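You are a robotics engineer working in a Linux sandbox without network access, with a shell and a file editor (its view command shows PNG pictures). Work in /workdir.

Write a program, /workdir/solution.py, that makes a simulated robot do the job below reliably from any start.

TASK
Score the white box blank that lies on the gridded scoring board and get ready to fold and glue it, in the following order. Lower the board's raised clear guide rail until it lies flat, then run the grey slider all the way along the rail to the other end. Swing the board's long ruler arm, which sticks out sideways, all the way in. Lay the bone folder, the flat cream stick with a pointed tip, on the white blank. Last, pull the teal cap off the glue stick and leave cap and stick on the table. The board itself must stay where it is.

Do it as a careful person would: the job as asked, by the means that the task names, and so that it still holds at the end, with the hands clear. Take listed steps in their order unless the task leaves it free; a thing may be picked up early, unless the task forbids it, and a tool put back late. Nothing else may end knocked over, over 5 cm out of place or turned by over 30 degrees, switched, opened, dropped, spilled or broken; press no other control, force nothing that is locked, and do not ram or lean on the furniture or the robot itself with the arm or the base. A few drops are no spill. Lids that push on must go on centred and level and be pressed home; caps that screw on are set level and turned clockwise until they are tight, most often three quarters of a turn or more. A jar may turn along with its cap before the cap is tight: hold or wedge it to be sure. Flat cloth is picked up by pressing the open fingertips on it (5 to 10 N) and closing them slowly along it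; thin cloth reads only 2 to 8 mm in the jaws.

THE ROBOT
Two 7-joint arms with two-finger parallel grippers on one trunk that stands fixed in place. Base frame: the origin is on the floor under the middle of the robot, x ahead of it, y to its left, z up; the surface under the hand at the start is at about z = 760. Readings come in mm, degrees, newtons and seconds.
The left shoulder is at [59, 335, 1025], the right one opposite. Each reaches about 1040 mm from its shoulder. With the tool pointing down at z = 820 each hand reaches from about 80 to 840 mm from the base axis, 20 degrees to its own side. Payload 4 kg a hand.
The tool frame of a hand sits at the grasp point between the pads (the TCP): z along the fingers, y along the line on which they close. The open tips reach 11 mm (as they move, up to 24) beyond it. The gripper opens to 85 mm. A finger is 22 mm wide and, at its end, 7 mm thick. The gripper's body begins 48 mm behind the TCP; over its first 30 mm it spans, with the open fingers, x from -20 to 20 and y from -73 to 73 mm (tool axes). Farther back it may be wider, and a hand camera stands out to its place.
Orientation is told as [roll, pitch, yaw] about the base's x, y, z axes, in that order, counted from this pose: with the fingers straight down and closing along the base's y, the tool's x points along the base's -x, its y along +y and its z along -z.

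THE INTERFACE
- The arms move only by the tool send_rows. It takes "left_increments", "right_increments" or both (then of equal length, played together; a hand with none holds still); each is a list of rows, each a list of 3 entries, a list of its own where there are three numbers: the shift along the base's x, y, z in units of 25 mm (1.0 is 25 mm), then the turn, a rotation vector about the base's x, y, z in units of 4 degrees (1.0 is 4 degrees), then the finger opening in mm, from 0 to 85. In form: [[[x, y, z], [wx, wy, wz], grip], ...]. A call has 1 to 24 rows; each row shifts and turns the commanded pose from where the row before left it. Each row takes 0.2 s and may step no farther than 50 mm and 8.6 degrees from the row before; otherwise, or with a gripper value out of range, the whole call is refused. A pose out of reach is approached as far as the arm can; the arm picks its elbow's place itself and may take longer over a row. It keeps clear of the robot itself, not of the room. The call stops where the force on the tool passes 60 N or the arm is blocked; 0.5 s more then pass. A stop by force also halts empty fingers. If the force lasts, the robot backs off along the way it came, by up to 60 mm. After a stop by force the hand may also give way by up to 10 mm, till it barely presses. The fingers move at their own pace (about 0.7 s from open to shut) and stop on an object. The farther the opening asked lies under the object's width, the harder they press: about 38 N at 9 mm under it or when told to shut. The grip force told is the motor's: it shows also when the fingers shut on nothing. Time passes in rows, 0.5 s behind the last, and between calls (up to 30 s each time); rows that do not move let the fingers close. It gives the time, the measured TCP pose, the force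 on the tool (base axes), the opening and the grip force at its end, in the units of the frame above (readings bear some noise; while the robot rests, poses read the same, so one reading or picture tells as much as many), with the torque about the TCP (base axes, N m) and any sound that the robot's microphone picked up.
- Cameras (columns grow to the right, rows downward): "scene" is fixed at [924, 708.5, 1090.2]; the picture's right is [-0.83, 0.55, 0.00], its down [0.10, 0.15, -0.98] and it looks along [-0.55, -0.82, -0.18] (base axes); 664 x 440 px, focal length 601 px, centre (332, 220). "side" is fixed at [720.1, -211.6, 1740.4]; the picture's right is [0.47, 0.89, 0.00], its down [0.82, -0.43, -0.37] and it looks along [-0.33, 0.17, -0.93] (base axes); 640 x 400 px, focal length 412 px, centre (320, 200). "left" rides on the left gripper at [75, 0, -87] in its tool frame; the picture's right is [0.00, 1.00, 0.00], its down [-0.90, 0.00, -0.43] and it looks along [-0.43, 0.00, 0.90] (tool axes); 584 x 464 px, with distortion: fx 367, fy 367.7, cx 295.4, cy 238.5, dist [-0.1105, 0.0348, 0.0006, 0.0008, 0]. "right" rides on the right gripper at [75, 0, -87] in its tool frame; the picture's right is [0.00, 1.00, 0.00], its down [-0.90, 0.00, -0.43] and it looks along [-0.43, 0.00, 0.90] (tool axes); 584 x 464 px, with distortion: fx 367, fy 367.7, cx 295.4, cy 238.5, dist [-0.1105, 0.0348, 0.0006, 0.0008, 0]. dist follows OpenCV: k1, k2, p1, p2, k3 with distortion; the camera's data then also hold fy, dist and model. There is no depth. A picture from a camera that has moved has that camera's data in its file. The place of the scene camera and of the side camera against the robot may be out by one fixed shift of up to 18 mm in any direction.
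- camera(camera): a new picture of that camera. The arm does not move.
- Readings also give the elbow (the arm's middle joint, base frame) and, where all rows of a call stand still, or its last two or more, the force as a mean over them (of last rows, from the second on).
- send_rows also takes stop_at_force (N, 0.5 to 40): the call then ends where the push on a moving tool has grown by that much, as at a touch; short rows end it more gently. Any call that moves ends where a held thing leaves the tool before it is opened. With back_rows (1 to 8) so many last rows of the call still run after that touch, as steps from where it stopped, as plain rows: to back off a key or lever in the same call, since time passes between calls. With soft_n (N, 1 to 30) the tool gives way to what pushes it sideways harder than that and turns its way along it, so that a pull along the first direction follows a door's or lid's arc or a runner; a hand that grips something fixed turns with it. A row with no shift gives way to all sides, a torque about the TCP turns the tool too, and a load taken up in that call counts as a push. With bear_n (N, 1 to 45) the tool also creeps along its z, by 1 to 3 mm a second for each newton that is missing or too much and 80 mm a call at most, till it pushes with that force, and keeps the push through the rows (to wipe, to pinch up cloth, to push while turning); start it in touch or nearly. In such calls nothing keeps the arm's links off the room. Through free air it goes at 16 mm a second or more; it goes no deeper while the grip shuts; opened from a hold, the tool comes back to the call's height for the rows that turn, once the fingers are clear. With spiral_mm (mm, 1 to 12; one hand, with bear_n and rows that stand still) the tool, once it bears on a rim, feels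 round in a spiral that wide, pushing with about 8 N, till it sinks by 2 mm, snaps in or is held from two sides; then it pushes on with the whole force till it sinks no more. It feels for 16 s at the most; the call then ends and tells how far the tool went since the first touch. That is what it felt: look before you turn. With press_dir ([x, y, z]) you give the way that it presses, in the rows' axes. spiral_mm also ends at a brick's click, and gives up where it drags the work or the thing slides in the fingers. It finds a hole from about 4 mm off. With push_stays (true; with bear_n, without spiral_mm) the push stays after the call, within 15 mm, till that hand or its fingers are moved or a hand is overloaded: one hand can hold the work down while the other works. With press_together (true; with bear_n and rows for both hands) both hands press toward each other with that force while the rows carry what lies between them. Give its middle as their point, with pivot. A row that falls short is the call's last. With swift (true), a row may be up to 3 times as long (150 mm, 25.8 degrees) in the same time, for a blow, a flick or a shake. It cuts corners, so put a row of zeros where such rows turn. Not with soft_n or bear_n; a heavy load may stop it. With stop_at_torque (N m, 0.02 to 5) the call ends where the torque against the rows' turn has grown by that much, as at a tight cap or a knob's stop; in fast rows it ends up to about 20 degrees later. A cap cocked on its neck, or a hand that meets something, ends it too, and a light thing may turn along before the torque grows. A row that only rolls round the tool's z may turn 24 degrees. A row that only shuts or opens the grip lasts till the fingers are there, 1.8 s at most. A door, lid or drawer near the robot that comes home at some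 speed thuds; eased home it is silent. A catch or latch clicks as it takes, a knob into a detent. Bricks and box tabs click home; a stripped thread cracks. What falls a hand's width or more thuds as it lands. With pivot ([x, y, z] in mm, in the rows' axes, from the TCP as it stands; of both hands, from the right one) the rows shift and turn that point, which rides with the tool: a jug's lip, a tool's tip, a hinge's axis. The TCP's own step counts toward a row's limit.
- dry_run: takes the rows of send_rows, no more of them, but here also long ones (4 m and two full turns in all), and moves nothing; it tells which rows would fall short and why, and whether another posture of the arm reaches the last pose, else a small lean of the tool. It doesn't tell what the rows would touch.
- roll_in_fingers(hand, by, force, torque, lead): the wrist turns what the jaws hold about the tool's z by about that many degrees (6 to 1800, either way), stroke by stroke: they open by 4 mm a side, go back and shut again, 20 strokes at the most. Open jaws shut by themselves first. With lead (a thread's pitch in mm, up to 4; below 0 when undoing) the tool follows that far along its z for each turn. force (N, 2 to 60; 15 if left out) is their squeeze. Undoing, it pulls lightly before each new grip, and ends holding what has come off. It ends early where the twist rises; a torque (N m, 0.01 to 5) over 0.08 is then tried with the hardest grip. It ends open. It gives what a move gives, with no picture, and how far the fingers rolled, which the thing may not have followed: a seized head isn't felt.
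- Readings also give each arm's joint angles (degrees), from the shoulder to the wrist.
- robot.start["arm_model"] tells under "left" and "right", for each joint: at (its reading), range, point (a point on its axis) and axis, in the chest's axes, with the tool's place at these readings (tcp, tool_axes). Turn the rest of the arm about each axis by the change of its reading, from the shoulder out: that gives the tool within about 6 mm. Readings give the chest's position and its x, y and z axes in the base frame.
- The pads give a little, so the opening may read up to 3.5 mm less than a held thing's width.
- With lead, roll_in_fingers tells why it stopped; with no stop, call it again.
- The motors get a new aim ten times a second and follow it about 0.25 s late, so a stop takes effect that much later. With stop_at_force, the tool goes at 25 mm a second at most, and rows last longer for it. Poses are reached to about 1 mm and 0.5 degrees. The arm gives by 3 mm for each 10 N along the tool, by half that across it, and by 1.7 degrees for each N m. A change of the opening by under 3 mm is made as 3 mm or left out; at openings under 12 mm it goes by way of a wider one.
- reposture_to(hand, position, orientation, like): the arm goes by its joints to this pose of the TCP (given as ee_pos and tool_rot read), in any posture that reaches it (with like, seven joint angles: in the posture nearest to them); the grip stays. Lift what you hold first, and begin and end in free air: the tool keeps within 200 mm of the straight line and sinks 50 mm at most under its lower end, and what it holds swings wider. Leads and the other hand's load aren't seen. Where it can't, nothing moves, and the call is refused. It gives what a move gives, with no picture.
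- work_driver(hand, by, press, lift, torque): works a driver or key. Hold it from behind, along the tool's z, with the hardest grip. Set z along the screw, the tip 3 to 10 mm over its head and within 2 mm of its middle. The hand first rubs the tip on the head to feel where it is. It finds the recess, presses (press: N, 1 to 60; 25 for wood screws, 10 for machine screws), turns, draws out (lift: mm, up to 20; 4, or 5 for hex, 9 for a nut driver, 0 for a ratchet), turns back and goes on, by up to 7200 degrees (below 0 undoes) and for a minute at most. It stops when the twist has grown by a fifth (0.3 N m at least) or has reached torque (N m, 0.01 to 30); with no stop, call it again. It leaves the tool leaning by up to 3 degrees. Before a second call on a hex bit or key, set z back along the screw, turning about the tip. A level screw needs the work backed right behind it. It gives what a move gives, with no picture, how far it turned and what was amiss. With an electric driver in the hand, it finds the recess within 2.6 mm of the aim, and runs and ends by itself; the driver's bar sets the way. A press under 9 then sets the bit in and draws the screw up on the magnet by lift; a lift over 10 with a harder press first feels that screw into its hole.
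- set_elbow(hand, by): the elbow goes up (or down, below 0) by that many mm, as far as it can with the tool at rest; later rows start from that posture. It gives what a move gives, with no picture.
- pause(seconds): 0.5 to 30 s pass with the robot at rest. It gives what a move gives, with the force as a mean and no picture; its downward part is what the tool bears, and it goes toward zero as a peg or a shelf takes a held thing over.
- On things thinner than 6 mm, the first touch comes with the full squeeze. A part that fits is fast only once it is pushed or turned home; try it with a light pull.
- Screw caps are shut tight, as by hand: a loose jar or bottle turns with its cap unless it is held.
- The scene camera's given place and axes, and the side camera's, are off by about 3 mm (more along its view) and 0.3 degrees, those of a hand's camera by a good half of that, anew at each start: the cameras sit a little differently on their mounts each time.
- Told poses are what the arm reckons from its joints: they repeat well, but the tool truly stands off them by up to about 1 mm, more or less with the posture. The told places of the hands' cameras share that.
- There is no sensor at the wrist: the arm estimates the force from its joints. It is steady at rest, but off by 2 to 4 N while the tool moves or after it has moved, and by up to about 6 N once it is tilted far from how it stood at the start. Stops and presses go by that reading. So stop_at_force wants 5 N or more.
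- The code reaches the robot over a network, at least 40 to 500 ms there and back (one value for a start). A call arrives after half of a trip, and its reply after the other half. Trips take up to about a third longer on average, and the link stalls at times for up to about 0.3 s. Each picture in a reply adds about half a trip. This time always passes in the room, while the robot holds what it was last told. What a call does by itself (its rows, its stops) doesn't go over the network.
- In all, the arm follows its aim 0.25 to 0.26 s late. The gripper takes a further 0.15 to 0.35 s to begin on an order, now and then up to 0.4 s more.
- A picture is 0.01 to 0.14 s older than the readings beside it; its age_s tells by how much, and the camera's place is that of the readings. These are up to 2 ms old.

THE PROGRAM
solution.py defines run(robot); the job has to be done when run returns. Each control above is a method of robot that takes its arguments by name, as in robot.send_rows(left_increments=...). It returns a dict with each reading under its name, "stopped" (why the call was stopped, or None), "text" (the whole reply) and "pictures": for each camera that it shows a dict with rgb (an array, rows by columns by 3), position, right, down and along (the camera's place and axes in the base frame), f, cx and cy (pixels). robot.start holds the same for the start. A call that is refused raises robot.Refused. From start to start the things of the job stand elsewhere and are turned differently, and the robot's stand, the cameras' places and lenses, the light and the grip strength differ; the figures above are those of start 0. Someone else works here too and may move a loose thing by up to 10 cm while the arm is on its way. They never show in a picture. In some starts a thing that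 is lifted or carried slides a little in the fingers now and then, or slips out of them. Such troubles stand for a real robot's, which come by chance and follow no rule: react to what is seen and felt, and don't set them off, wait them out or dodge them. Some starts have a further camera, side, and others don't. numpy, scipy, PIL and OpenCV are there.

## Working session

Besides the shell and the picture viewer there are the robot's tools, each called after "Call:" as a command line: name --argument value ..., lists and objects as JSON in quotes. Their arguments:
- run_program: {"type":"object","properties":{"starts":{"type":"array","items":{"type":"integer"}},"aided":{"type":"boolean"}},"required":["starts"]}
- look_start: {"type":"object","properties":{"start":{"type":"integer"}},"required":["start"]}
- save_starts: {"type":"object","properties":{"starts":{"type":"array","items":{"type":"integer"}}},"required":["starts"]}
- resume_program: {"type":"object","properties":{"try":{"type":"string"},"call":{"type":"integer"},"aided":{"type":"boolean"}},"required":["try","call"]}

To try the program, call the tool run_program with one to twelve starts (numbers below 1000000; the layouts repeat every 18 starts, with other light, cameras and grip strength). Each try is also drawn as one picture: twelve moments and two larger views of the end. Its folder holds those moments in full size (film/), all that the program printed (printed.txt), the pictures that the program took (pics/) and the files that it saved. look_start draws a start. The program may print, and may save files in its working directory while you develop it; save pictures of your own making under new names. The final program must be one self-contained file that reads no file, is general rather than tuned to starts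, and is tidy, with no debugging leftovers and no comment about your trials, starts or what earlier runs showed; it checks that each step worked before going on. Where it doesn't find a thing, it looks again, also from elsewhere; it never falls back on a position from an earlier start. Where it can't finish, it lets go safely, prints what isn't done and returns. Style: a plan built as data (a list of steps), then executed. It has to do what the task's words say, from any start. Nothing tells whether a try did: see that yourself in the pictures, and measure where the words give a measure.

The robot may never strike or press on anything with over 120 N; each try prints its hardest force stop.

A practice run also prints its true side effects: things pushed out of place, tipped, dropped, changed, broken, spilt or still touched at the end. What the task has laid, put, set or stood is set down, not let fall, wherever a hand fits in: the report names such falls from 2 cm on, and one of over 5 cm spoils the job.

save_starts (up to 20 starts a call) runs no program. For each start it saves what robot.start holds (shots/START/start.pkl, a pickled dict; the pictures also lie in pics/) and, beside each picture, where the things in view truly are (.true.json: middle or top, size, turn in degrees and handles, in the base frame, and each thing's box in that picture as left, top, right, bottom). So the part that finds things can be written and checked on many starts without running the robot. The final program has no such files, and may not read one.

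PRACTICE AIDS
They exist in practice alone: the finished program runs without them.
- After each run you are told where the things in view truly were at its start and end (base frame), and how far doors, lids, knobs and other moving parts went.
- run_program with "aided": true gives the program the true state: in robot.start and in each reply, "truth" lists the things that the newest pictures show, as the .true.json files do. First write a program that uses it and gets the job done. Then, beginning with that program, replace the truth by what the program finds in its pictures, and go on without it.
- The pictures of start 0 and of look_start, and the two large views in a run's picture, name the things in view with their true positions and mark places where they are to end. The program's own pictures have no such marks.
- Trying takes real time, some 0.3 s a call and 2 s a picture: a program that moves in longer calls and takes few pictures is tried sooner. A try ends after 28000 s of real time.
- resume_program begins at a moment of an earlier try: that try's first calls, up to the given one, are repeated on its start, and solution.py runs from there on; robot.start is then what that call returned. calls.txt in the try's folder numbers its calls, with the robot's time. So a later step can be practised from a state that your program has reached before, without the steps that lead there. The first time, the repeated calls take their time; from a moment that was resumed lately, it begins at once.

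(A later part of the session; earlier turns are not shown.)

```bash
cd /workdir && cat build.sh && wc -l src/* dev/trace.py && cat src/a_head.py src/c_motion.py
```

```text
#!/bin/bash
# usage: build.sh [extra files...]   (no args: the final program)
cd /workdir
python3 - "$@" <<'P'
import sys,glob
parts=sorted(glob.glob('src/*.py'))
s="\n\n".join(open(p).read().rstrip("\n")+"\n" for p in parts)
for e in sys.argv[1:]: s+=open(e).read()
open('solution.py','w').write(s)
P
python3 -m py_compile solution.py && wc -l solution.py
  155 src/a_head.py
  283 src/b_vision.py
  140 src/c_motion.py
  429 src/d_job.py
   41 dev/trace.py
 1048 total
"""Score a box blank on the scoring board and get ready to fold and glue it.

The things are found with the hand cameras by fitting their known shapes. PLAN, at the
end of the file, lists the steps; each has an action and a check that must pass before
the next step begins. Lengths are in mm, angles in degrees, forces in newtons.
"""
from collections import namedtuple

import cv2
import numpy as np
from scipy.ndimage import gaussian_filter1d
from scipy.spatial.transform import Rotation

TABLE = 760.0


class Trouble(Exception):
    """A step cannot go on as it was planned."""


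# ---------------------------------------------------------------- plane geometry

def heading(angle):
    """The level unit vector at this angle from the base's x."""
    return np.array([np.cos(np.radians(angle)), np.sin(np.radians(angle)), 0.0])


def wrap(angle, low=-180.0, period=360.0):
    """The same angle within the period that begins at low."""
    return (angle - low) % period + low


def apart(a, b):
    """The level distance between points."""
    return np.linalg.norm((np.asarray(a) - b)[..., :2], axis=-1)


class Frame(namedtuple("Frame", "x y yaw")):
    """A place and heading on the table. Its own axes are u and v; heights stay as they are."""

    @property
    def origin(self):
        return np.array([self.x, self.y, 0.0])

    @property
    def axes(self):
        return np.array([heading(self.yaw), heading(self.yaw + 90), [0, 0, 1]])

    def place(self, points):
        return np.asarray(points, float) @ self.axes + self.origin

    def local(self, points):
        return (np.asarray(points, float) - self.origin) @ self.axes.T

    def child(self, u, v, yaw=0.0):
        return Frame(*self.place([u, v, 0])[:2], self.yaw + yaw)


def box_distance(points, box):
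    """How far points lie outside a box (u from, u to, v from, v to); below zero inside it."""
    u, v = points[..., 0], points[..., 1]
    du, dv = np.maximum(box[0] - u, u - box[1]), np.maximum(box[2] - v, v - box[3])
    return np.hypot(np.maximum(du, 0), np.maximum(dv, 0)) + np.minimum(np.maximum(du, dv), 0)


def grid(u_from, u_to, v_from, v_to, z, step):
    u, v = np.meshgrid(np.arange(u_from, u_to, step), np.arange(v_from, v_to, step), indexing="ij")
    return np.stack([u, v, np.full(u.shape, z)], -1)


def outline(z, spacing, *lines):
    """Samples (u, v, z, normal) along polylines that have their lighter side on the left."""
    samples = []
    for line in lines:
        for a, b in zip(np.array(line[:-1], float), np.array(line[1:], float)):
            length = np.linalg.norm(b - a)
            count = max(1, round(length / spacing))
            du, dv = (b - a) / length
            samples += [[*(a + (b - a) * (i + 0.5) / count), z, -dv, du, 0] for i in range(count)]
    return np.array(samples)


# ---------------------------------------------------------------- the things' shapes

# The board's frame lies at its middle: u runs along the rail toward the end where the
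# slider starts, and v runs across the board toward the rail's hinge.
BOARD_TOP = TABLE + 19.0
BOARD_BOX = (-190, 190, -92, 121)
BOARD_EDGES = outline(
    BOARD_TOP, 5,
    [(-108, -78), (168, -78)], [(-164, -83), (-132, -83)],
    [(-185.3, 66), (-185.4, 25), (-183.6, -10), (-182, -30), (-179.5, -45), (-174, -70)],
    [(-159.5, -72), (-159.5, 66)], [(-156.3, 66), (-156.3, -72)],
    [(174.5, -70), (174.5, 66)], [(178.5, 66), (178.5, -70)],
    [(-183, 32), (-183, 49)], [(-171.5, 49), (-171.5, 32)],
    [(-106, 72.7), (-176, 72.7)], [(142, 72.7), (124, 72.7)],
    [(-176, 82.7), (-106, 82.7)], [(124, 82.7), (142, 82.7)])

RAIL_HINGE = (116.0, TABLE + 24.0)      # v and height of the hinge line
RAIL_TAB = (23.0, 53.0)                 # u of the rail's tab and a radius that lies on it
RAIL_TOP, RAIL_END_TOP = TABLE + 23.0, TABLE + 27.0     # when it lies flat

SLIDER_V = 77.5
SLIDER_START, SLIDER_END = 158.0, -147.0
SLIDER_HALF_LENGTH = 14.0
SLIDER_TOP = TABLE + 30.8               # of its plate, which bears a button
SLIDER_EDGES = np.vstack([
    outline(TABLE + 29, 1.5, [(-14, 4), (-14, -4)], [(14, -4), (14, 4)]),
    outline(TABLE + 36, 3, [(-6, -7), (6, -7)], [(8, -5), (8, 5)], [(6, 7), (-6, 7)], [(-8, 5), (-8, -5)])])

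# The ruler's frame lies at its pivot with u along the arm; it swings toward its own v.
RULER_PIVOT = (-145.0, -108.0)
RULER_SWING = 88.0
RULER_BOX = (-16, 190, -25, 15)
RULER_EDGES = outline(TABLE + 18, 4, [(10, -10.1), (180, -6.2)], [(165, 13.4), (10, 9.9)])
RULER_PUSH = (115.0, -31.2, TABLE + 8)  # where the shut fingertips touch its lip

BLANK_BOX = (-108, 108, -60, 60)
BLANK_EDGES = outline(BOARD_TOP + 0.5, 5, [(-108, 42), (-108, -60), (108, -60), (108, 42)])

# The folder's frame lies at its middle with u toward the point.
FOLDER_WIDTH, FOLDER_THICKNESS = 22.0, 6.0
FOLDER_SIDES = [[(-67, -10.9), (35, -10.9)], [(35, 10.9), (-67, 10.9)]]
FOLDER_POINT = [[(42, -9.7), (70, -2.6)], [(70, 2.6), (42, 9.7)]]
FOLDER_HEEL = [[(-73, 7), (-73, -7)]]
FOLDER_RIM = outline(0, 8, *FOLDER_SIDES, *FOLDER_POINT, *FOLDER_HEEL)[:, :3]

# Upright cylinders from the bottom up: radius, bottom, top, and whether the part is teal.
GLUE_WIDTH = 24.0
CAP_FOOT, CAP_HEIGHT, NECK_HEIGHT = 66.0, 26.0, 17.0
STICK_BODY = [(12, 0, 18, True), (12, 18, 56, False), (12, 56, CAP_FOOT, True)]
CAPPED_STICK = STICK_BODY + [(12, CAP_FOOT, CAP_FOOT + CAP_HEIGHT, True)]
OPEN_STICK = STICK_BODY + [(12, CAP_FOOT - 1, CAP_FOOT, False), (10, CAP_FOOT, CAP_FOOT + NECK_HEIGHT, False)]
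LOOSE_CAP = [(12, 0, CAP_HEIGHT, True)]
RING = np.array([heading(angle) for angle in range(0, 360, 15)])


def board_distance(board, points):
    return box_distance(board.local(points), BOARD_BOX)


def ruler_frame(board, swing):
    return board.child(*RULER_PIVOT, swing - 90)


def folder_edges(surface):
    z = surface + FOLDER_THICKNESS - 1
    return np.vstack([outline(z, 5, *FOLDER_SIDES), outline(z, 2.5, *FOLDER_POINT, *FOLDER_HEEL)])


def tip_reach(opening):
    """How far the fingertips reach beyond the TCP; they swing out on arcs as they shut."""
    return np.sqrt(57.15 ** 2 - (opening / 2 - 6) ** 2) - 32.85


# ---------------------------------------------------------------- motion

OPEN, SHUT = 85.0, 0.0
FINGER_WIDTH = 22.0
CLEAR_HEIGHT = TABLE + 150      # a hand this high passes over everything on the table
WRIST_LENGTH = 310.0            # from the TCP back to the wrist
EASY_REACH = 720.0              # from the shoulder to the wrist
FINGERS_DOWN = np.diag([-1.0, 1.0, -1.0])


class Pose(namedtuple("Pose", "position yaw lean", defaults=[0.0])):
    """A TCP's place, the heading of the hand, and how far its fingers lean that way from straight down."""

    @property
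    def rotation(self):
        return Rotation.from_euler("yz", [-self.lean, self.yaw], degrees=True).as_matrix() @ FINGERS_DOWN

    def shifted(self, offset):
        return self._replace(position=self.position + offset)

    def raised(self, rise):
        return self.shifted(np.array([0, 0, rise]))

    def at_height(self, z):
        return self.raised(z - self.position[2])

    def withdrawn(self, length):
        return self.shifted(-length * self.rotation[:, 2])

    def way_to(self, goal, step):
        """The poses, one for each row, on the straight way to the goal."""
        turn = np.hypot(goal.yaw - self.yaw, goal.lean - self.lean)
        count = int(max(np.linalg.norm(goal.position - self.position) / step, turn / 7)) + 1
        return [Pose(*(a + (b - a) * i / count for a, b in zip(self, goal))) for i in range(1, count + 1)]


class Hand:
    """One arm with its gripper and camera. Every move starts from the pose that was last read."""

    def __init__(self, robot, side):
        self.robot, self.side, self.reply = robot, side, robot.start
        outward = 1 if side == "left" else -1
        self.shoulder = np.array([59.0, 335.0 * outward, 1025.0])
        self.lowest_yaw = 120 * outward - 180       # a full turn from here lies between the wrist's stops
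        self.rest = Pose(np.array([420.0, 430.0 * outward, 1020.0]), 90.0 * outward)
        self.grip = OPEN

    def reading(self, name):
        return np.array(self.reply[f"{self.side}_{name}"], float)

    @property
    def opening(self):
        return float(self.reading("opening"))

    @property
    def rotation(self):
        return Rotation.from_euler("xyz", self.reading("tool_rot"), degrees=True).as_matrix() @ FINGERS_DOWN

    @property
    def pose(self):
        _, closing, fingers = self.rotation.T
        yaw = wrap(np.degrees(np.arctan2(-closing[0], closing[1])), self.lowest_yaw)
        return Pose(self.reading("ee_pos"), yaw, np.degrees(np.arctan2(fingers @ heading(yaw), -fingers[2])))

    def bearing(self, point):
        """The heading from the shoulder to a point."""
        return np.degrees(np.arctan2(point[1] - self.shoulder[1], point[0] - self.shoulder[0]))

    def holds(self, width):
        return self.grip < width - 5 and abs(self.opening - width) < 4

    def rows(self, way):
        rows, position, rotation = [], self.reading("ee_pos"), self.rotation
        for pose in way:
            turn = Rotation.from_matrix(pose.rotation @ rotation.T).as_rotvec(degrees=True)
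            rows.append([((pose.position - position) / 25).tolist(), (turn / 4).tolist(), float(self.grip)])
            position, rotation = pose.position, pose.rotation
        return rows

    def send(self, rows, **options):
        self.reply = self.robot.send_rows(**{f"{self.side}_increments": rows}, **options)
        return self.reply["stopped"]

    def follow(self, goals, step, **options):
        """Go through the goals in rows no longer than step. Tells why it stopped early, if it did."""
        way = []
        for goal in goals:
            way += (way[-1] if way else self.pose).way_to(goal, step)
        for first in range(0, len(way), 24):
            part = way[first:first + 24]
            stopped = self.send(self.rows(part), **options)
            if stopped:
                return stopped
            if np.linalg.norm(self.pose.position - part[-1].position) > 6 or abs(self.pose.yaw - part[-1].yaw) > 5:
                return "the pose is out of reach"
        return None

    def move(self, *goals, step=35.0, **options):
        stopped = self.follow(goals, step, **options)
        if stopped:
            raise Trouble(f"the {self.side} hand did not get there: {stopped}")

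    def creep(self, *goals, step=5.0):
        """Move slowly, close to things, and give up at an unexpected touch."""
        self.move(*goals, step=step, stop_at_force=9)

    def travel(self, goal, grip):
        """Go to the goal by a way that passes over everything on the table."""
        if self.pose.position[2] < CLEAR_HEIGHT - 5:
            self.move(self.pose.at_height(CLEAR_HEIGHT))
        self.grip = grip
        self.move(goal.at_height(max(goal.position[2], CLEAR_HEIGHT)), goal)

    def go_to_rest(self):
        if apart(self.pose.position, self.rest.position) > 20:
            self.travel(self.rest, OPEN)

    def touch_down(self, expected):
        """Sink until the hand, or what it holds, rests on something; the TCP should then be this high."""
        for _ in range(2):
            if not self.follow([self.pose.at_height(expected - 7)], 1.5, stop_at_force=5):
                raise Trouble(f"the {self.side} hand felt nothing under it")
            if self.pose.position[2] < expected + 3:
                break
        return self.pose.position[2]

        self.grip = opening
        self.send([[[0, 0, 0], [0, 0, 0], float(opening)]])

    def look(self):
        picture = self.robot.camera(camera=self.side)["pictures"][self.side]
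        return View(picture, self.reading("ee_pos"), self.rotation, self.opening)

    def look_from(self, pose):
        """Take a picture from this pose, or from as near to it as the arm comes with ease."""
        while np.linalg.norm(pose.withdrawn(WRIST_LENGTH).position - self.shoulder) > EASY_REACH:
            pose = pose.shifted(-5 * heading(self.bearing(pose.position)))
        self.travel(pose, OPEN)
        return self.look()
```

```bash
cd /workdir && cat src/b_vision.py
```

```text
# ---------------------------------------------------------------- vision

class View:
    """A hand camera's picture, with the part that the hand's own fingers hide marked."""

    def __init__(self, picture, tcp, rotation, opening):
        self.camera = picture
        self.rgb = cv2.GaussianBlur(picture["rgb"].astype(np.float32), (0, 0), 0.6)
        red, green, blue = np.moveaxis(cv2.GaussianBlur(self.rgb, (0, 0), 0.8), 2, 0)
        self.grey = self.rgb.mean(2)
        self.cream = np.log((red + green + 20) / (2 * blue + 20))
        self.teal = (np.minimum(green, blue) - red) / (np.maximum(green, blue) + 10) > 0.18
        self.white = (blue > 0.55 * red) & (self.grey > 40) & ~self.teal
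        self.clear = np.ones(self.grey.shape, np.float32)
        inner, tip = opening / 2 - 1, tip_reach(opening) + 1
        pad = [(x, inner + y, tip - z) for x in (-12, 12) for y in (0, 12) for z in (0, 40)]
        link = [(x, y, z) for x in (-20, 20)
                for y, z in ((inner, tip - 38), (inner + 24, tip - 38), (74, -60), (0, -48))]
        for part in (pad, link):
            for side in (1, -1):
                pixels = self.project(tcp + (np.array(part) * [1, side, 1]) @ rotation.T, lens=False)
                cv2.fillConvexPoly(self.clear, cv2.convexHull(np.int32(pixels)), 0)
        self.clear = cv2.erode(self.clear, np.ones((13, 13)))

    def project(self, points, lens=True):
        camera = self.camera
        ray = points - camera["position"]
        depth = np.maximum(ray @ camera["along"], 1.0)
        x, y = ray @ camera["right"] / depth, ray @ camera["down"] / depth
        if lens:
            k1, k2, p1, p2, k3 = camera["dist"]
            r2 = np.minimum(x * x + y * y, 4.0)
            gain = 1 + r2 * (k1 + r2 * (k2 + r2 * k3))
            x, y = (x * gain + 2 * p1 * x * y + p2 * (r2 + 2 * x * x),
                    y * gain + 2 * p2 * x * y + p1 * (r2 + 2 * y * y))
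        return np.stack([camera["cx"] + camera["f"] * x, camera["cy"] + camera["fy"] * y], -1)

    def on_plane(self, pixel, z):
        """The point at height z that this pixel shows."""
        camera = self.camera
        matrix = np.array([[camera["f"], 0, camera["cx"]], [0, camera["fy"], camera["cy"]], [0, 0, 1]])
        x, y = cv2.undistortPoints(np.array([[pixel]], float), matrix, np.array(camera["dist"], float))[0, 0]
        ray = camera["along"] + x * camera["right"] + y * camera["down"]
        return camera["position"] + ray * (z - camera["position"][2]) / ray[2]

    def middle(self):
        """The point on the table in the middle of the picture's clear part."""
        return self.on_plane((self.camera["cx"], 0.7 * self.camera["cy"]), TABLE)

    def sample(self, points, *layers):
        """Whether each point is in sight, then each layer's values at the points."""
        pixels = np.clip(self.project(points), -99, 9999).astype(np.float32).reshape(len(points), -1, 2)
        seen, *values = (cv2.remap(layer, pixels, None, cv2.INTER_LINEAR) for layer in (self.clear, *layers))
        shape = points.shape[:-1]
        return [seen.reshape(shape) > 0.99] + [v.reshape(shape + v.shape[2:]) for v in values]

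    def pixel_size(self, point):
        return np.linalg.norm(point - self.camera["position"]) / self.camera["f"]


Fit = namedtuple("Fit", "frame seen support")       # the shares of the shape in sight, and borne out
Folder = namedtuple("Folder", "frame surface")      # surface: the height of what it lies on
Stick = namedtuple("Stick", "foot capped loose_cap")

# An outline is told by its brightness, or between pale surfaces by its creamier tint.
Cues = namedtuple("Cues", "grey tint")
GREY, TINT, EITHER = Cues(True, False), Cues(False, True), Cues(True, True)


def edge_offsets(view, edges, frame, reach, cues):
    """For each outline sample: is it in sight, is there an edge near it, and how far off is that."""
    step = 0.25
    points, normals = frame.place(edges[:, :3]), edges[:, 3:] @ frame.axes
    blur = max(0.6, 0.8 * view.pixel_size(points.mean(0)))
    margin, half = int(2.5 * blur / step), int(reach / step)
    offsets = np.arange(-half - margin, half + margin + 1) * step
    across = normals[:, None, None] * offsets[:, None, None]
    along = np.cross(normals, [0, 0, 1])[:, None, None] * np.linspace(-1.5, 1.5, 5)[:, None]
    seen, grey, cream = view.sample(points[:, None, None] + across + along, view.grey, view.cream)

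    def rise(layer):
        return gaussian_filter1d(layer.mean(2), blur / step, order=1)[:, margin:-margin] * 2.5 * blur / step

    strength = cues.grey * rise(grey) / (0.15 * (grey.max((1, 2)) + 10))[:, None]
    if cues.tint:
        pale = grey.min((1, 2)) > 0.45 * grey.max((1, 2))
        pale &= cream.max((1, 2)) < 0.5
        strength = np.where(pale[:, None], rise(cream) / 0.022, strength)
    offsets = offsets[margin:-margin]
    best = np.argmax(strength * (1 - 0.3 * (offsets / reach) ** 2), 1)
    seen = seen.all((1, 2))
    return seen, seen & (strength[np.arange(len(best)), best] > 1), offsets[best]


def refine(view, edges, frame, cues=GREY, reaches=(6, 6, 4, 4, 2.5, 2.5)):
    """Move a frame until its outline lies on the picture's edges."""
    slopes = np.column_stack([edges[:, 3:5], np.radians(edges[:, 0] * edges[:, 4] - edges[:, 1] * edges[:, 3])])
    for reach in reaches:
        _, found, offsets = edge_offsets(view, edges, frame, reach, cues)
        shift = np.zeros(3)
        for scale in (reach, reach / 2, reach / 4, reach / 4):
            weights = found / (1 + ((offsets - slopes @ shift) / scale) ** 2) ** 2
            weighted = slopes.T * weights
            shift = np.linalg.solve(weighted @ slopes + np.diag([0.5, 0.5, 5]), weighted @ offsets)
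        frame = frame.child(*shift)
    return Fit(frame, *agreement(view, edges, frame, cues))


def agreement(view, edges, frame, cues=GREY):
    """The share of an outline that is in sight, and the share of that which lies on an edge."""
    seen, found, offsets = edge_offsets(view, edges, frame, 3.0, cues)
    slack = 1.0 + 0.7 * view.pixel_size(frame.place(edges[:, :3].mean(0)))
    return seen.mean(), np.sum(found & (abs(offsets) < slack)) / max(seen.sum(), 1)


def search(view, edges, window, yaws, cues=GREY, keep=4):
    """Slide and turn an outline over a window of the table and refine the best few matches."""
    step = 2.0
    radius = int(np.hypot(edges[:, 0], edges[:, 1]).max() / step) + 2
    border = radius * step
    points = grid(window[0] - border, window[1] + border, window[2] - border, window[3] + border, edges[0, 2], step)
    seen, grey, cream = view.sample(points, view.grey, view.cream)
    around = np.ones((5, 5))
    lightest = cv2.dilate(grey, around)

    def slope(layer):
        return np.dstack(np.gradient(cv2.GaussianBlur(layer, (0, 0), 0.8)))

    field = cues.grey * slope(grey) / (0.08 * (lightest + 10))[..., None]
    if cues.tint:
        pale = (cv2.erode(grey, around) > 0.45 * lightest) & (cv2.dilate(cream, around) < 0.5)
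        field = np.where(pale[..., None], slope(cream) / 0.015, field)
    field *= (cv2.erode(np.uint8(seen), around) / np.sqrt(1 + (field ** 2).sum(2)))[..., None]
    scores = []
    for yaw in yaws:
        axes = Frame(0, 0, yaw).axes
        cells = np.rint(edges[:, :3] @ axes / step).astype(int) + radius
        template = np.zeros((2 * radius + 1, 2 * radius + 1, 2), np.float32)
        np.add.at(template, (cells[:, 0], cells[:, 1]), (edges[:, 3:] @ axes)[:, :2])
        scores.append(cv2.matchTemplate(np.float32(field), template, cv2.TM_CCORR))
    scores, fits = np.array(scores), []
    for _ in range(keep):
        k, i, j = np.unravel_index(np.argmax(scores), scores.shape)
        fits.append(refine(view, edges, Frame(*points[i + radius, j + radius, :2], yaws[k]), cues))
        alike = abs(wrap(yaws - yaws[k])) < 20
        scores[alike, max(i - 8, 0):i + 9, max(j - 8, 0):j + 9] = -np.inf
    return sorted(fits, key=lambda fit: -fit.seen * fit.support)


def scan(view, edges, frames):
    """The index of the frame at which an outline stands out best."""
    points = np.array([frame.place(edges[:, :3]) for frame in frames])
    normals = np.array([edges[:, 3:] @ frame.axes for frame in frames])
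    gap = max(0.8, view.pixel_size(points.mean((0, 1))))
    seen_in, inside = view.sample(points + gap * normals, view.grey)
    seen_out, outside = view.sample(points - gap * normals, view.grey)
    contrast = (inside - outside) / (np.maximum(inside, outside) + 60) * (seen_in & seen_out)
    return int(np.argmax(gaussian_filter1d(contrast.sum(1), 1.5)))


def find_board(view):
    fit = search(view, BOARD_EDGES, (350, 750, -250, 250), np.arange(-45, 45.1, 1.5), keep=2)[0]
    return fit.frame if fit.seen > 0.5 and fit.support > 0.55 else None


def track_board(view, board):
    """The board's frame as this view shows it, or None if the view does not bear it out."""
    fit = refine(view, BOARD_EDGES, board)
    return fit.frame if fit.seen > 0.15 and fit.support > 0.55 else None


def find_slider(view, board):
    """The slider's u, if it is seen on the rail and the rail lies flat."""
    places = np.arange(SLIDER_END - 8, SLIDER_START + 8, 0.2)
    frames = [board.child(u, SLIDER_V) for u in places]
    best = scan(view, SLIDER_EDGES, frames)
    seen, support = agreement(view, SLIDER_EDGES, frames[best])
    return places[best] if seen > 0.8 and support > 0.5 else None


def find_ruler(view, board):
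    """How far the ruler is swung in."""
    swings = np.arange(-4, RULER_SWING + 4, 0.1)
    frames = [ruler_frame(board, swing) for swing in swings]
    best = scan(view, RULER_EDGES, frames)
    seen, support = agreement(view, RULER_EDGES, frames[best])
    return swings[best] if seen > 0.4 and support > 0.6 else None


def find_blank(view, board):
    window = (board.x - 80, board.x + 80, board.y - 60, board.y + 80)
    fit = search(view, BLANK_EDGES, window, board.yaw + np.arange(-21, 21.1, 1.5), TINT, keep=2)[0]
    return fit.frame if fit.seen > 0.6 and fit.support > 0.4 else None


def find_folder(view, board, centre, within):
    """The folder, on the table or on the board, if its middle lies this near to centre."""
    window = (centre[0] - within, centre[0] + within, centre[1] - within, centre[1] + within)
    best, best_score = None, 0.0
    for surface in (TABLE, BOARD_TOP):
        if surface == BOARD_TOP and board_distance(board, centre) > 1.5 * within + 60:
            continue
        edges = folder_edges(surface)
        flanks = [outline(edges[0, 2], 2.5, line) for line in FOLDER_POINT]
        for frame, seen, support in search(view, edges, window, np.arange(0, 360, 4.0), EITHER):
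            beside_board = board_distance(board, frame.origin)
            if beside_board > 60 if surface == BOARD_TOP else beside_board < 0:
                continue
            pointed = min(agreement(view, flank, frame, EITHER)[1] for flank in flanks)
            if seen > 0.7 and support > 0.76 and pointed > 0.4 and seen * support > best_score:
                best, best_score = Folder(frame, surface), seen * support
    return best


def cylinder_match(view, parts, foot):
    """How well upright cylinders standing at foot explain the teal and the white there, from 0 to 1."""
    hulls = [view.project(np.vstack([RING * radius + foot + [0, 0, z] for z in (bottom, top)]))
             for radius, bottom, top, _ in parts]
    pixels = np.vstack(hulls)
    low = np.maximum(pixels.min(0).astype(int) - 6, 0)
    high = np.minimum(pixels.max(0).astype(int) + 7, view.teal.shape[::-1])
    if (high - low < 12).any():
        return 0.0
    drawn = np.zeros((*(high - low)[::-1], 3), np.uint8)
    for hull, (*_, is_teal) in zip(hulls, parts):
        corners = cv2.convexHull(np.int32((hull - low) * 16))
        cv2.fillConvexPoly(drawn, corners, (255, 0, 0) if is_teal else (0, 255, 0), cv2.LINE_AA, 4)
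    area = np.s_[low[1]:high[1], low[0]:high[0]]
    teal, white, clear = drawn[..., 0] / 255, drawn[..., 1] / 255, view.clear[area]
    found = view.teal[area] * clear
    teal_match = np.minimum(teal, found).sum() / max(np.maximum(teal, found).sum(), 1)
    white_match = ((white * view.white[area] * clear).sum() + 10) / (white.sum() + 10)
    return float(np.sqrt(teal_match) * white_match)


def find_cylinders(view, parts):
    """Where a glue stick or cap of this build stands, and how well it matches."""
    _, _, stats, centres = cv2.connectedComponentsWithStats(np.uint8(view.teal * view.clear))
    moves = [heading(angle) for angle in range(0, 360, 45)]
    best, best_match = None, 0.0
    for centre in centres[1:][stats[1:, cv2.CC_STAT_AREA] > 60]:
        for height in (parts[-1][2] - 10, 10):
            foot = view.on_plane(centre, TABLE + height) - [0, 0, height]
            match = cylinder_match(view, parts, foot)
            for step in (8, 4, 4, 2, 2, 1, 1, 0.5, 0.25):
                trials = [(cylinder_match(view, parts, foot + step * move), foot + step * move) for move in moves]
                match, foot = max([(match, foot)] + trials, key=lambda trial: trial[0])
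            if match > best_match:
                best, best_match = foot, match
    return best, best_match


def find_stick(view):
    """The glue stick, either with its cap on or open, and then with the cap if that is in sight."""
    foot, match = find_cylinders(view, CAPPED_STICK)
    cap, cap_match = find_cylinders(view, LOOSE_CAP)
    if match > max(cap_match, 0.65):
        return Stick(foot, True, None)
    foot, match = find_cylinders(view, OPEN_STICK)
    return Stick(foot, False, cap if cap_match > 0.7 else None) if match > 0.5 else None


class Room:
    """A map, from one picture, of how much bare table lies round each point."""
    STEP = 2.0

    def __init__(self, view, free=None):
        self.corner = view.middle() - [320, 320, 0]
        points = self.corner + grid(0, 640, 0, 640, 0, self.STEP)
        seen, rgb = view.sample(points, cv2.GaussianBlur(view.rgb, (0, 0), 1.5))
        grey = rgb.mean(2)
        brown = seen & (rgb[..., 0] > 1.15 * rgb[..., 2]) & (rgb[..., 0] > rgb[..., 1])
        bare = np.uint8(brown & (grey < 1.9 * np.percentile(grey[brown] if brown.any() else grey, 40) + 8))
        if free is not None:
            hull = cv2.convexHull(np.int32(self.cells(free)[:, ::-1]))
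            bare |= cv2.dilate(cv2.fillConvexPoly(np.zeros_like(bare), hull, 1), np.ones((9, 9)))
        self.distance = cv2.distanceTransform(np.pad(bare[1:-1, 1:-1], 1), cv2.DIST_L2, 5) * self.STEP

    def cells(self, points):
        return np.clip((np.atleast_2d(points) - self.corner)[:, :2] / self.STEP, 0, 640 / self.STEP - 1).astype(int)

    def round(self, points):
        return self.distance[tuple(self.cells(points).T)].min()
```

```bash
cd /workdir && cat src/d_job.py; cat dev/trace.py
```

```text
# ---------------------------------------------------------------- looking for things

class Job:
    """The two hands, and the things as they were last seen."""

    def __init__(self, robot):
        self.left, self.right = Hand(robot, "left"), Hand(robot, "right")
        self.board = self.slider = self.swing = self.folder = self.stick = None
        # How far the finger aims past a stop. The board slides too easily for a stop to be
        # felt, so a push first ends short and is then lengthened by the gap that is seen.
        self.slider_overrun = self.ruler_overrun = -1.0

    def only(self, hand):
        """Send the other hand out of the way, and give this one."""
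        (self.right if hand is self.left else self.left).go_to_rest()
        return hand


def above(point, height, yaw):
    """The pose, with the TCP this high, from which the camera shows the point clear of the fingers."""
    ahead = 0.25 * (height - TABLE) - 53
    return Pose(point - ahead * heading(yaw), yaw).at_height(height)


def viewpoints(point, height, yaw):
    """The best pose to look at a point from, then others in case that one shows too little."""
    return [above(point + aside * heading(yaw + 90), height + rise, yaw + turn)
            for aside, rise, turn in ((0, 0, 0), (50, -25, 15), (-50, -25, -15), (0, 70, 0))]


def survey(yaw, *places):
    return [above(np.array([x, y, 0.0]), TABLE + 270, yaw) for x, y in places]


def look_for(what, hand, poses, finder):
    """Look from one pose after another until the finder makes the thing out."""
    for pose in poses:
        found = finder(hand.look_from(pose))
        if found is not None:
            return found
    raise Trouble(f"{what} is not to be seen")


def look_on_board(job, what, hand, place, finder):
    """Look for a thing near a place (u, v) of the board, and fit the board anew in the same picture."""
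    def with_board(view):
        board = track_board(view, job.board) or find_board(view)
        if board is None:
            return None
        job.board = board
        return finder(view, board)

    poses = viewpoints(job.board.place([*place, 0]), TABLE + 195, job.board.yaw + hand.rest.yaw)
    return look_for(what, job.only(hand), poses, with_board)


def locate_board(job):
    poses = survey(90, (520, -10), (520, 90), (480, -110), (600, 40), (400, 0))
    job.board = look_for("the board", job.only(job.left), poses, find_board)


def locate_slider(job, near):
    job.slider = look_on_board(job, "the slider", job.left, (0.6 * near, 40), find_slider)


def locate_ruler(job):
    job.swing = look_on_board(job, "the ruler", job.right, (-70, -130), find_ruler)


def locate_blank(job):
    return look_on_board(job, "the blank", job.right, (0, 10), find_blank)


def locate_folder(job):
    """Look where the folder should be, then all over the right hand's part of the table."""
    def in_view(view):
        return find_folder(view, job.board, view.middle(), 0.7 * (view.camera["position"][2] - TABLE))

    hand = job.only(job.right)
    poses = survey(-90, (500, -350), (500, -480), (500, -220), (520, -20), (640, -350), (380, -350), (500, -600))
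    if job.folder:
        poses = viewpoints(job.folder.frame.origin, TABLE + 170, -90)[:2] + poses
    job.folder = look_for("the bone folder", hand, poses, in_view)


def locate_stick(job):
    """Look at the glue stick aslant, so that its bands show; gives the picture that it was found in."""
    def in_view(view):
        found = find_stick(view)
        return found and (found, view)

    poses = survey(180, (590, 290), (690, 290), (590, 430), (590, 150), (480, 290))
    if job.stick:
        poses = viewpoints(job.stick.foot + [100, 0, 0], TABLE + 230, 180)[:3] + poses
    job.stick, view = look_for("the glue stick", job.only(job.left), poses, in_view)
    return view


# ---------------------------------------------------------------- the rail, the slider and the ruler

def lower_rail(job):
    """Push the rail's tab over from behind with the shut fingertips, and follow it down."""
    def on_tab(angle):
        (u, radius), (hinge_v, hinge_z) = RAIL_TAB, RAIL_HINGE
        cos, sin, _ = heading(angle)
        tips = job.board.place([u, hinge_v - radius * cos + 3 * sin + 7, hinge_z + radius * sin + 3 * cos])
        return Pose(tips, job.board.yaw).raised(tip_reach(SHUT))

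    hand = job.only(job.left)
    hand.travel(on_tab(105).raised(25), SHUT)
    hand.creep(*[on_tab(angle) for angle in range(105, 5, -4)])
    flat = RAIL_TOP + tip_reach(SHUT)
    if hand.touch_down(flat) > flat + 3:
        raise Trouble("the rail does not go down")


def rail_is_flat(job):
    locate_slider(job, SLIDER_START)
    return True


def run_slider(job):
    """Push the slider's plate, below its button, with the lower corner of the leaning fingertips."""
    def pushing(u):
        floor = RAIL_END_TOP if u > SLIDER_START - 8 else RAIL_TOP
        corner = Pose(job.board.place([u + SLIDER_HALF_LENGTH, SLIDER_V, (floor + SLIDER_TOP) / 2]), job.board.yaw, 20)
        return corner.shifted(-corner.rotation @ [FINGER_WIDTH / 2, 0, tip_reach(SHUT)])

    hand = job.only(job.left)
    start, end = job.slider + 6, SLIDER_END - job.slider_overrun
    hand.travel(pushing(start).raised(20), SHUT)
    hand.creep(pushing(start).raised(2))
    hand.creep(pushing(start))
    hand.creep(*[pushing(u) for u in np.arange(start, end + 6, -4.9)], pushing(end + 5))
    hand.creep(pushing(end), step=1.5)
    hand.move(pushing(end + 8).raised(3), pushing(end + 8).raised(25))


def slider_is_at_end(job):
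    locate_slider(job, SLIDER_END)
    gap = job.slider - SLIDER_END
    job.slider_overrun = lengthened(job.slider_overrun, gap)
    return gap < 1.0


def swing_ruler(job):
    """Push the ruler's lip round its pivot with the shut fingertips."""
    def pushing(swing, ahead):
        frame = ruler_frame(job.board, swing)
        return Pose(frame.place(np.add(RULER_PUSH, [0, ahead, tip_reach(SHUT)])), frame.yaw)

    hand = job.only(job.right)
    start = min(job.swing, RULER_SWING - 3)
    hand.travel(pushing(start, -10).raised(25), SHUT)
    hand.creep(pushing(start, -10))
    hand.creep(*[pushing(swing, job.ruler_overrun) for swing in np.arange(start, RULER_SWING - 2.9, 2.0)])
    hand.creep(pushing(RULER_SWING, job.ruler_overrun), step=1.5)
    hand.move(pushing(RULER_SWING, -10), pushing(RULER_SWING, -10).raised(25))


def ruler_is_in(job):
    locate_ruler(job)
    gap = np.radians(RULER_SWING - job.swing) * RULER_PUSH[0]
    job.ruler_overrun = lengthened(job.ruler_overrun, gap)
    return gap < 1.0


def lengthened(overrun, gap):
    """The overrun for the next push. A wide gap means that the finger slipped off, not that it fell short."""
    return min(overrun + gap + 0.7, 6.0) if gap < 10 else overrun


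# ---------------------------------------------------------------- the bone folder

def fixture_distance(job, points):
    """How far the nearest of these points on the table lies from the board and its ruler."""
    ruler = box_distance(ruler_frame(job.board, job.swing).local(points), RULER_BOX)
    return min(board_distance(job.board, points).min(), ruler.min())


def sweep_distance(job, frame):
    """How far a folder at this frame lies outside the circle that the ruler's end runs on."""
    return apart(frame.place(FOLDER_RIM), ruler_frame(job.board, 0).origin).min() - RULER_BOX[1]


def folder_grasp(job):
    """A pose and opening that straddle the folder near its middle, where the fingers have room."""
    frame, surface = job.folder

    def room(u):
        fingers = frame.place([[u + du, v, 0] for du in (-12, 0, 12) for v in (-30, 30)])
        return min(fixture_distance(job, fingers), 0) if surface == TABLE else 0

    u = max((-6, -16, 4, -26, 14, -36, 24), key=room)
    yaw = wrap(frame.yaw, job.right.bearing(frame.origin) - 200, 180)
    pose = Pose(frame.place([u, 0, surface + tip_reach(FOLDER_WIDTH) + 1.5]), yaw)
    return pose, max(40 + 2 * room(u), 30)


def approach_folder(job):
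    """Come down over the folder in stages, looking each time, since it may be moved meanwhile."""
    hand = job.only(job.right)
    for _ in range(4):
        for rise, within in ((110, 110), (35, 20)):
            grasp, opening = folder_grasp(job)
            if rise > 100:
                hand.travel(grasp.raised(rise), OPEN)
            else:
                hand.move(grasp.raised(rise))
            before, found = job.folder.frame, find_folder(hand.look(), job.board, job.folder.frame.origin, within)
            if found is None:
                locate_folder(job)
                break
            job.folder = found
            if apart(found.frame.origin, before.origin) > 15 or abs(wrap(found.frame.yaw - before.yaw)) > 15:
                break
        else:
            return
    raise Trouble("the bone folder does not lie still")


def take_folder(job):
    """Grip the folder and lift it just clear of the board; gives the frame that it was taken from."""
    hand = job.right
    approach_folder(job)
    grasp, opening = folder_grasp(job)
    hand.grip = opening
    hand.move(grasp.raised(30), grasp.raised(30), grasp.raised(30))
    hand.creep(grasp.raised(6))
    hand.touch_down(grasp.position[2] - 2.5)
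    hand.move(hand.pose.raised(2))
    hand.set_grip(SHUT)
    if not hand.holds(FOLDER_WIDTH):
        raise Trouble("the fingers missed the bone folder")
    return hand.pose


def move_folder(job, goal, surface):
    """Carry the folder low over the table to a goal, which may be a function of where it is taken from."""
    hand = job.right
    taken = take_folder(job)
    frame = job.folder.frame
    hang = taken.position[2] - job.folder.surface
    if job.folder.surface == TABLE and fixture_distance(job, frame.place(FOLDER_RIM)) < 5:
        ways = [15 * heading(angle) for angle in range(0, 360, 30)]
        hand.creep(taken.shifted(max(ways, key=lambda way: fixture_distance(job, frame.place(FOLDER_RIM) + way))).raised(1))
    goal = goal(frame)
    yaw = taken.yaw + goal.yaw - frame.yaw
    laid = Pose(goal.place(frame.local(taken.position)), yaw).at_height(surface + hang)
    carry = RAIL_TOP + 8 + hang
    hand.move(hand.pose.at_height(carry), step=12)
    hand.move(laid.at_height(carry), step=25)
    if not hand.holds(FOLDER_WIDTH):
        raise Trouble("the bone folder slipped out of the fingers")
    hand.creep(laid.raised(8))
    hand.touch_down(laid.position[2])
    hand.set_grip(FOLDER_WIDTH + 12)
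    hand.move(hand.pose.raised(25), step=12)
    job.folder = Folder(goal, surface)


def clear_rulers_way(job):
    """If the folder lies where the ruler will pass, put it down on bare table outside of its way."""
    locate_ruler(job)
    locate_folder(job)
    if sweep_distance(job, job.folder.frame) > 12:
        return
    hand = job.right
    room = Room(hand.look_from(above(job.board.place([-60, -400, 0]), TABLE + 270, -90)), job.folder.frame.place(FOLDER_RIM))

    def parking(frame):
        spots = [Frame(x, y, frame.yaw) for x, y, _ in job.board.place(grid(-110, 60, -520, -300, 0, 10)).reshape(-1, 3)]
        spots = [spot for spot in spots if sweep_distance(job, spot) > 30]
        return max(spots, key=lambda spot: min(room.round(spot.place(FOLDER_RIM)), 25) - 0.02 * apart(spot.origin, frame.origin))

    move_folder(job, parking, TABLE)
    locate_folder(job)


def rulers_way_is_clear(job):
    return sweep_distance(job, job.folder.frame) > 12


def lay_folder(job):
    """Lay the folder along the middle of the blank, beside the rail."""
    blank = locate_blank(job)
    middle = blank.place([0, -8, 0])

    def on_blank(frame):
        hand_yaw = job.right.pose.yaw
        turn = wrap(blank.yaw - hand_yaw, -90, 180)
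        return Frame(*middle[:2], frame.yaw + turn)

    move_folder(job, on_blank, BOARD_TOP + 1)


def folder_is_on_blank(job):
    blank = locate_blank(job)
    locate_folder(job)
    return box_distance(blank.local(job.folder.frame.place(FOLDER_RIM)), BLANK_BOX).max() < 0


# ---------------------------------------------------------------- the glue stick

def holding_pose(foot, yaw):
    """The right hand's pose round the stick's body: leaning, so that the cap stays free from above."""
    return Pose(foot + [0, 0, 43], yaw, 55).withdrawn(10)


def plan_uncapping(job, room):
    """The heading from which to hold the stick, and a bare spot beyond it for the cap."""
    foot, choices = job.stick.foot, []
    for turn in range(0, -75, -5):
        yaw = job.right.bearing(foot) + turn
        camera = holding_pose(foot, yaw).position - 130 * heading(yaw)
        for ahead, aside, _ in grid(70, 111, -80, 81, 0, 10).reshape(-1, 3):
            spot = foot + ahead * heading(yaw) + aside * heading(yaw + 90)
            merit = (10 * min(board_distance(job.board, camera), 55) + min(room.round(spot), 35)
                     - 0.1 * abs(turn + 20) - 0.05 * apart(spot, foot))
            choices.append((merit, yaw, spot))
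    return max(choices, key=lambda choice: choice[0])[1:]


def pull_cap(job):
    """Hold the stick with the right hand, pull the cap straight up with the left and set it down."""
    holder, puller = job.right, job.left
    room = Room(locate_stick(job))
    if not job.stick.capped:
        return
    yaw, spot = plan_uncapping(job, room)

    def confirm():
        found = find_stick(puller.look())
        if found is None or apart(found.foot, job.stick.foot) > 8:
            job.stick = found or job.stick
            raise Trouble("the glue stick has been moved")
        job.stick = found

    puller.travel(Pose(job.stick.foot, yaw + 180).at_height(TABLE + 185), OPEN)
    holder.travel(holding_pose(job.stick.foot, yaw).withdrawn(70), 60)
    confirm()
    holder.creep(holding_pose(job.stick.foot, yaw))
    confirm()
    holder.set_grip(GLUE_WIDTH - 12)
    if not holder.holds(GLUE_WIDTH):
        raise Trouble("the fingers missed the glue stick")
    aside = heading(yaw + 90)
    foot = job.stick.foot + aside * ((holder.pose.position - job.stick.foot) @ aside)
    on_cap = Pose(foot, yaw + 180).raised(CAP_FOOT + 3 + tip_reach(GLUE_WIDTH))
    puller.grip = 50
    puller.move(on_cap.raised(35), step=15)
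    puller.creep(on_cap)
    puller.set_grip(GLUE_WIDTH - 9)
    if not puller.holds(GLUE_WIDTH):
        raise Trouble("the fingers missed the cap")
    pulled = on_cap.raised(NECK_HEIGHT + 8)
    puller.move(on_cap.raised(12), pulled, step=3)
    laid = Pose(spot, yaw + 180).at_height(on_cap.position[2] - CAP_FOOT)
    puller.move(laid.at_height(pulled.position[2]), laid.raised(12), step=15)
    if not puller.holds(GLUE_WIDTH):
        raise Trouble("the cap slipped out of the fingers")
    puller.touch_down(laid.position[2])
    puller.set_grip(45)
    puller.move(puller.pose.at_height(TABLE + 185), step=20)
    holder.set_grip(60)
    holder.move(holder.pose.withdrawn(70), step=12)


def cap_is_off(job):
    locate_stick(job)
    return job.stick.loose_cap is not None


# ---------------------------------------------------------------- the plan

def withdraw(job):
    job.right.go_to_rest()
    job.left.go_to_rest()


def hands_are_clear(job):
    return all(hand.pose.position[2] > CLEAR_HEIGHT for hand in (job.left, job.right))


def let_go(job):
    """Set down what a hand holds, open it a little, and draw it back along its fingers."""
    for hand in (job.left, job.right):
        if hand.opening > hand.grip + 5:
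            if hand.pose.lean < 10:
                hand.follow([hand.pose.at_height(TABLE)], 2.0, stop_at_force=5)
            hand.set_grip(min(hand.opening + 16, OPEN))
        if hand.pose.position[2] < CLEAR_HEIGHT - 5:
            hand.follow([hand.pose.withdrawn(70 if hand.pose.lean > 30 else CLEAR_HEIGHT - hand.pose.position[2])], 12)


Step = namedtuple("Step", "name action check tries")

PLAN = [
    Step("find the scoring board", locate_board, lambda job: job.board is not None, 2),
    Step("lower the guide rail", lower_rail, rail_is_flat, 3),
    Step("run the slider to the other end", run_slider, slider_is_at_end, 5),
    Step("clear the ruler's way", clear_rulers_way, rulers_way_is_clear, 5),
    Step("swing the ruler in", swing_ruler, ruler_is_in, 5),
    Step("lay the bone folder on the blank", lay_folder, folder_is_on_blank, 6),
    Step("pull the cap off the glue stick", pull_cap, cap_is_off, 6),
    Step("take the hands away", withdraw, hands_are_clear, 2),
]


def carry_out(step, job, troubles):
    for _ in range(step.tries):
        try:
            step.action(job)
            if step.check(job):
                return True
        except troubles as trouble:
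            print(f"{step.name}: {trouble}")
            let_go(job)
    return False


def run(robot):
    job = Job(robot)
    for index, step in enumerate(PLAN):
        if not carry_out(step, job, (Trouble, robot.Refused)):
            let_go(job)
            print("Not done: " + "; ".join(rest.name for rest in PLAN[index:]))
            return
        print(f"Done: {step.name}")


# ================================================================ DEV TRACE
import builtins as _b
def _log(*a):
    with open('log.txt', 'a') as f: _b.print(*a, file=f)
def print(*a):
    _log('>>', *a)
    if not str(a[0]).startswith('Done'): _b.print(*a)
_send, _look = Hand.send, Hand.look
def _tsend(self, rows, **o):
    r = _send(self, rows, **o); p = self.pose
    _log(f"  [{self.reply['time_s']:.1f}] {self.side} n={len(rows)} {o or ''} -> {np.round(p.position,1).tolist()} yaw {p.yaw:.1f} lean {p.lean:.1f} op {self.opening} F {self.reading('wrist_force').tolist()} J {self.reading('joint angles').round().astype(int).tolist()} E {self.reading('elbow').round().astype(int).tolist()}", (r or '').replace('the force on the tool changed by as much as was asked', 'TOUCH').split('; the commanded')[0], [l for l in self.reply['text'].split('\n') if 'sound' in l or 'short' in l])
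    return r
_count = [0]
_truth = {}
def _tlook(self):
    import pickle
    reply = self.robot.camera(camera=self.side); picture = reply["pictures"][self.side]
    _count[0] += 1
    t = reply.get('truth') or []
    t = t['things'] if isinstance(t, dict) else t
    _truth.clear(); _truth.update({x['name']: x for x in t})
    args = (picture, self.reading("ee_pos"), self.rotation, self.opening)
    pickle.dump((args, dict(_truth)), open(f"view{_count[0]:02d}.pkl", "wb"))
    _log(f"  view{_count[0]:02d} {self.side}", *[f"|{n.split()[-1]} {[int(c) for c in x['centre']]} {x.get('now', x.get('yaw', ''))}{' tilt %s' % x['tilt'] if x.get('tilt') else ''}" for n, x in sorted(_truth.items()) if n in ('scoring board', 'scoring slider', 'swing-out ruler', 'bone folder', 'glue stick', 'glue stick cap')])
    return View(*args)
Hand.send, Hand.look = _tsend, _tlook
def _wrapf(name):
    f = globals()[name]
    def g(*a, **k):
        import time; t = time.process_time(); r = f(*a, **k)
        def sh(x):
            if isinstance(x, Frame): return 'F(%.1f,%.1f,%.1f)' % x
            if isinstance(x, tuple): return '(' + ','.join(sh(y) for y in x) + ')'
            if isinstance(x, np.ndarray): return str(np.round(x, 1).tolist())
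            if isinstance(x, float): return '%.2f' % x
            return str(x)
        _log(f'     {name} -> {sh(r)} ({time.process_time()-t:.1f}s)'); return r
    globals()[name] = g
for _n in 'find_board track_board find_slider find_ruler find_blank find_folder find_cylinders find_stick plan_uncapping'.split(): _wrapf(_n)
```

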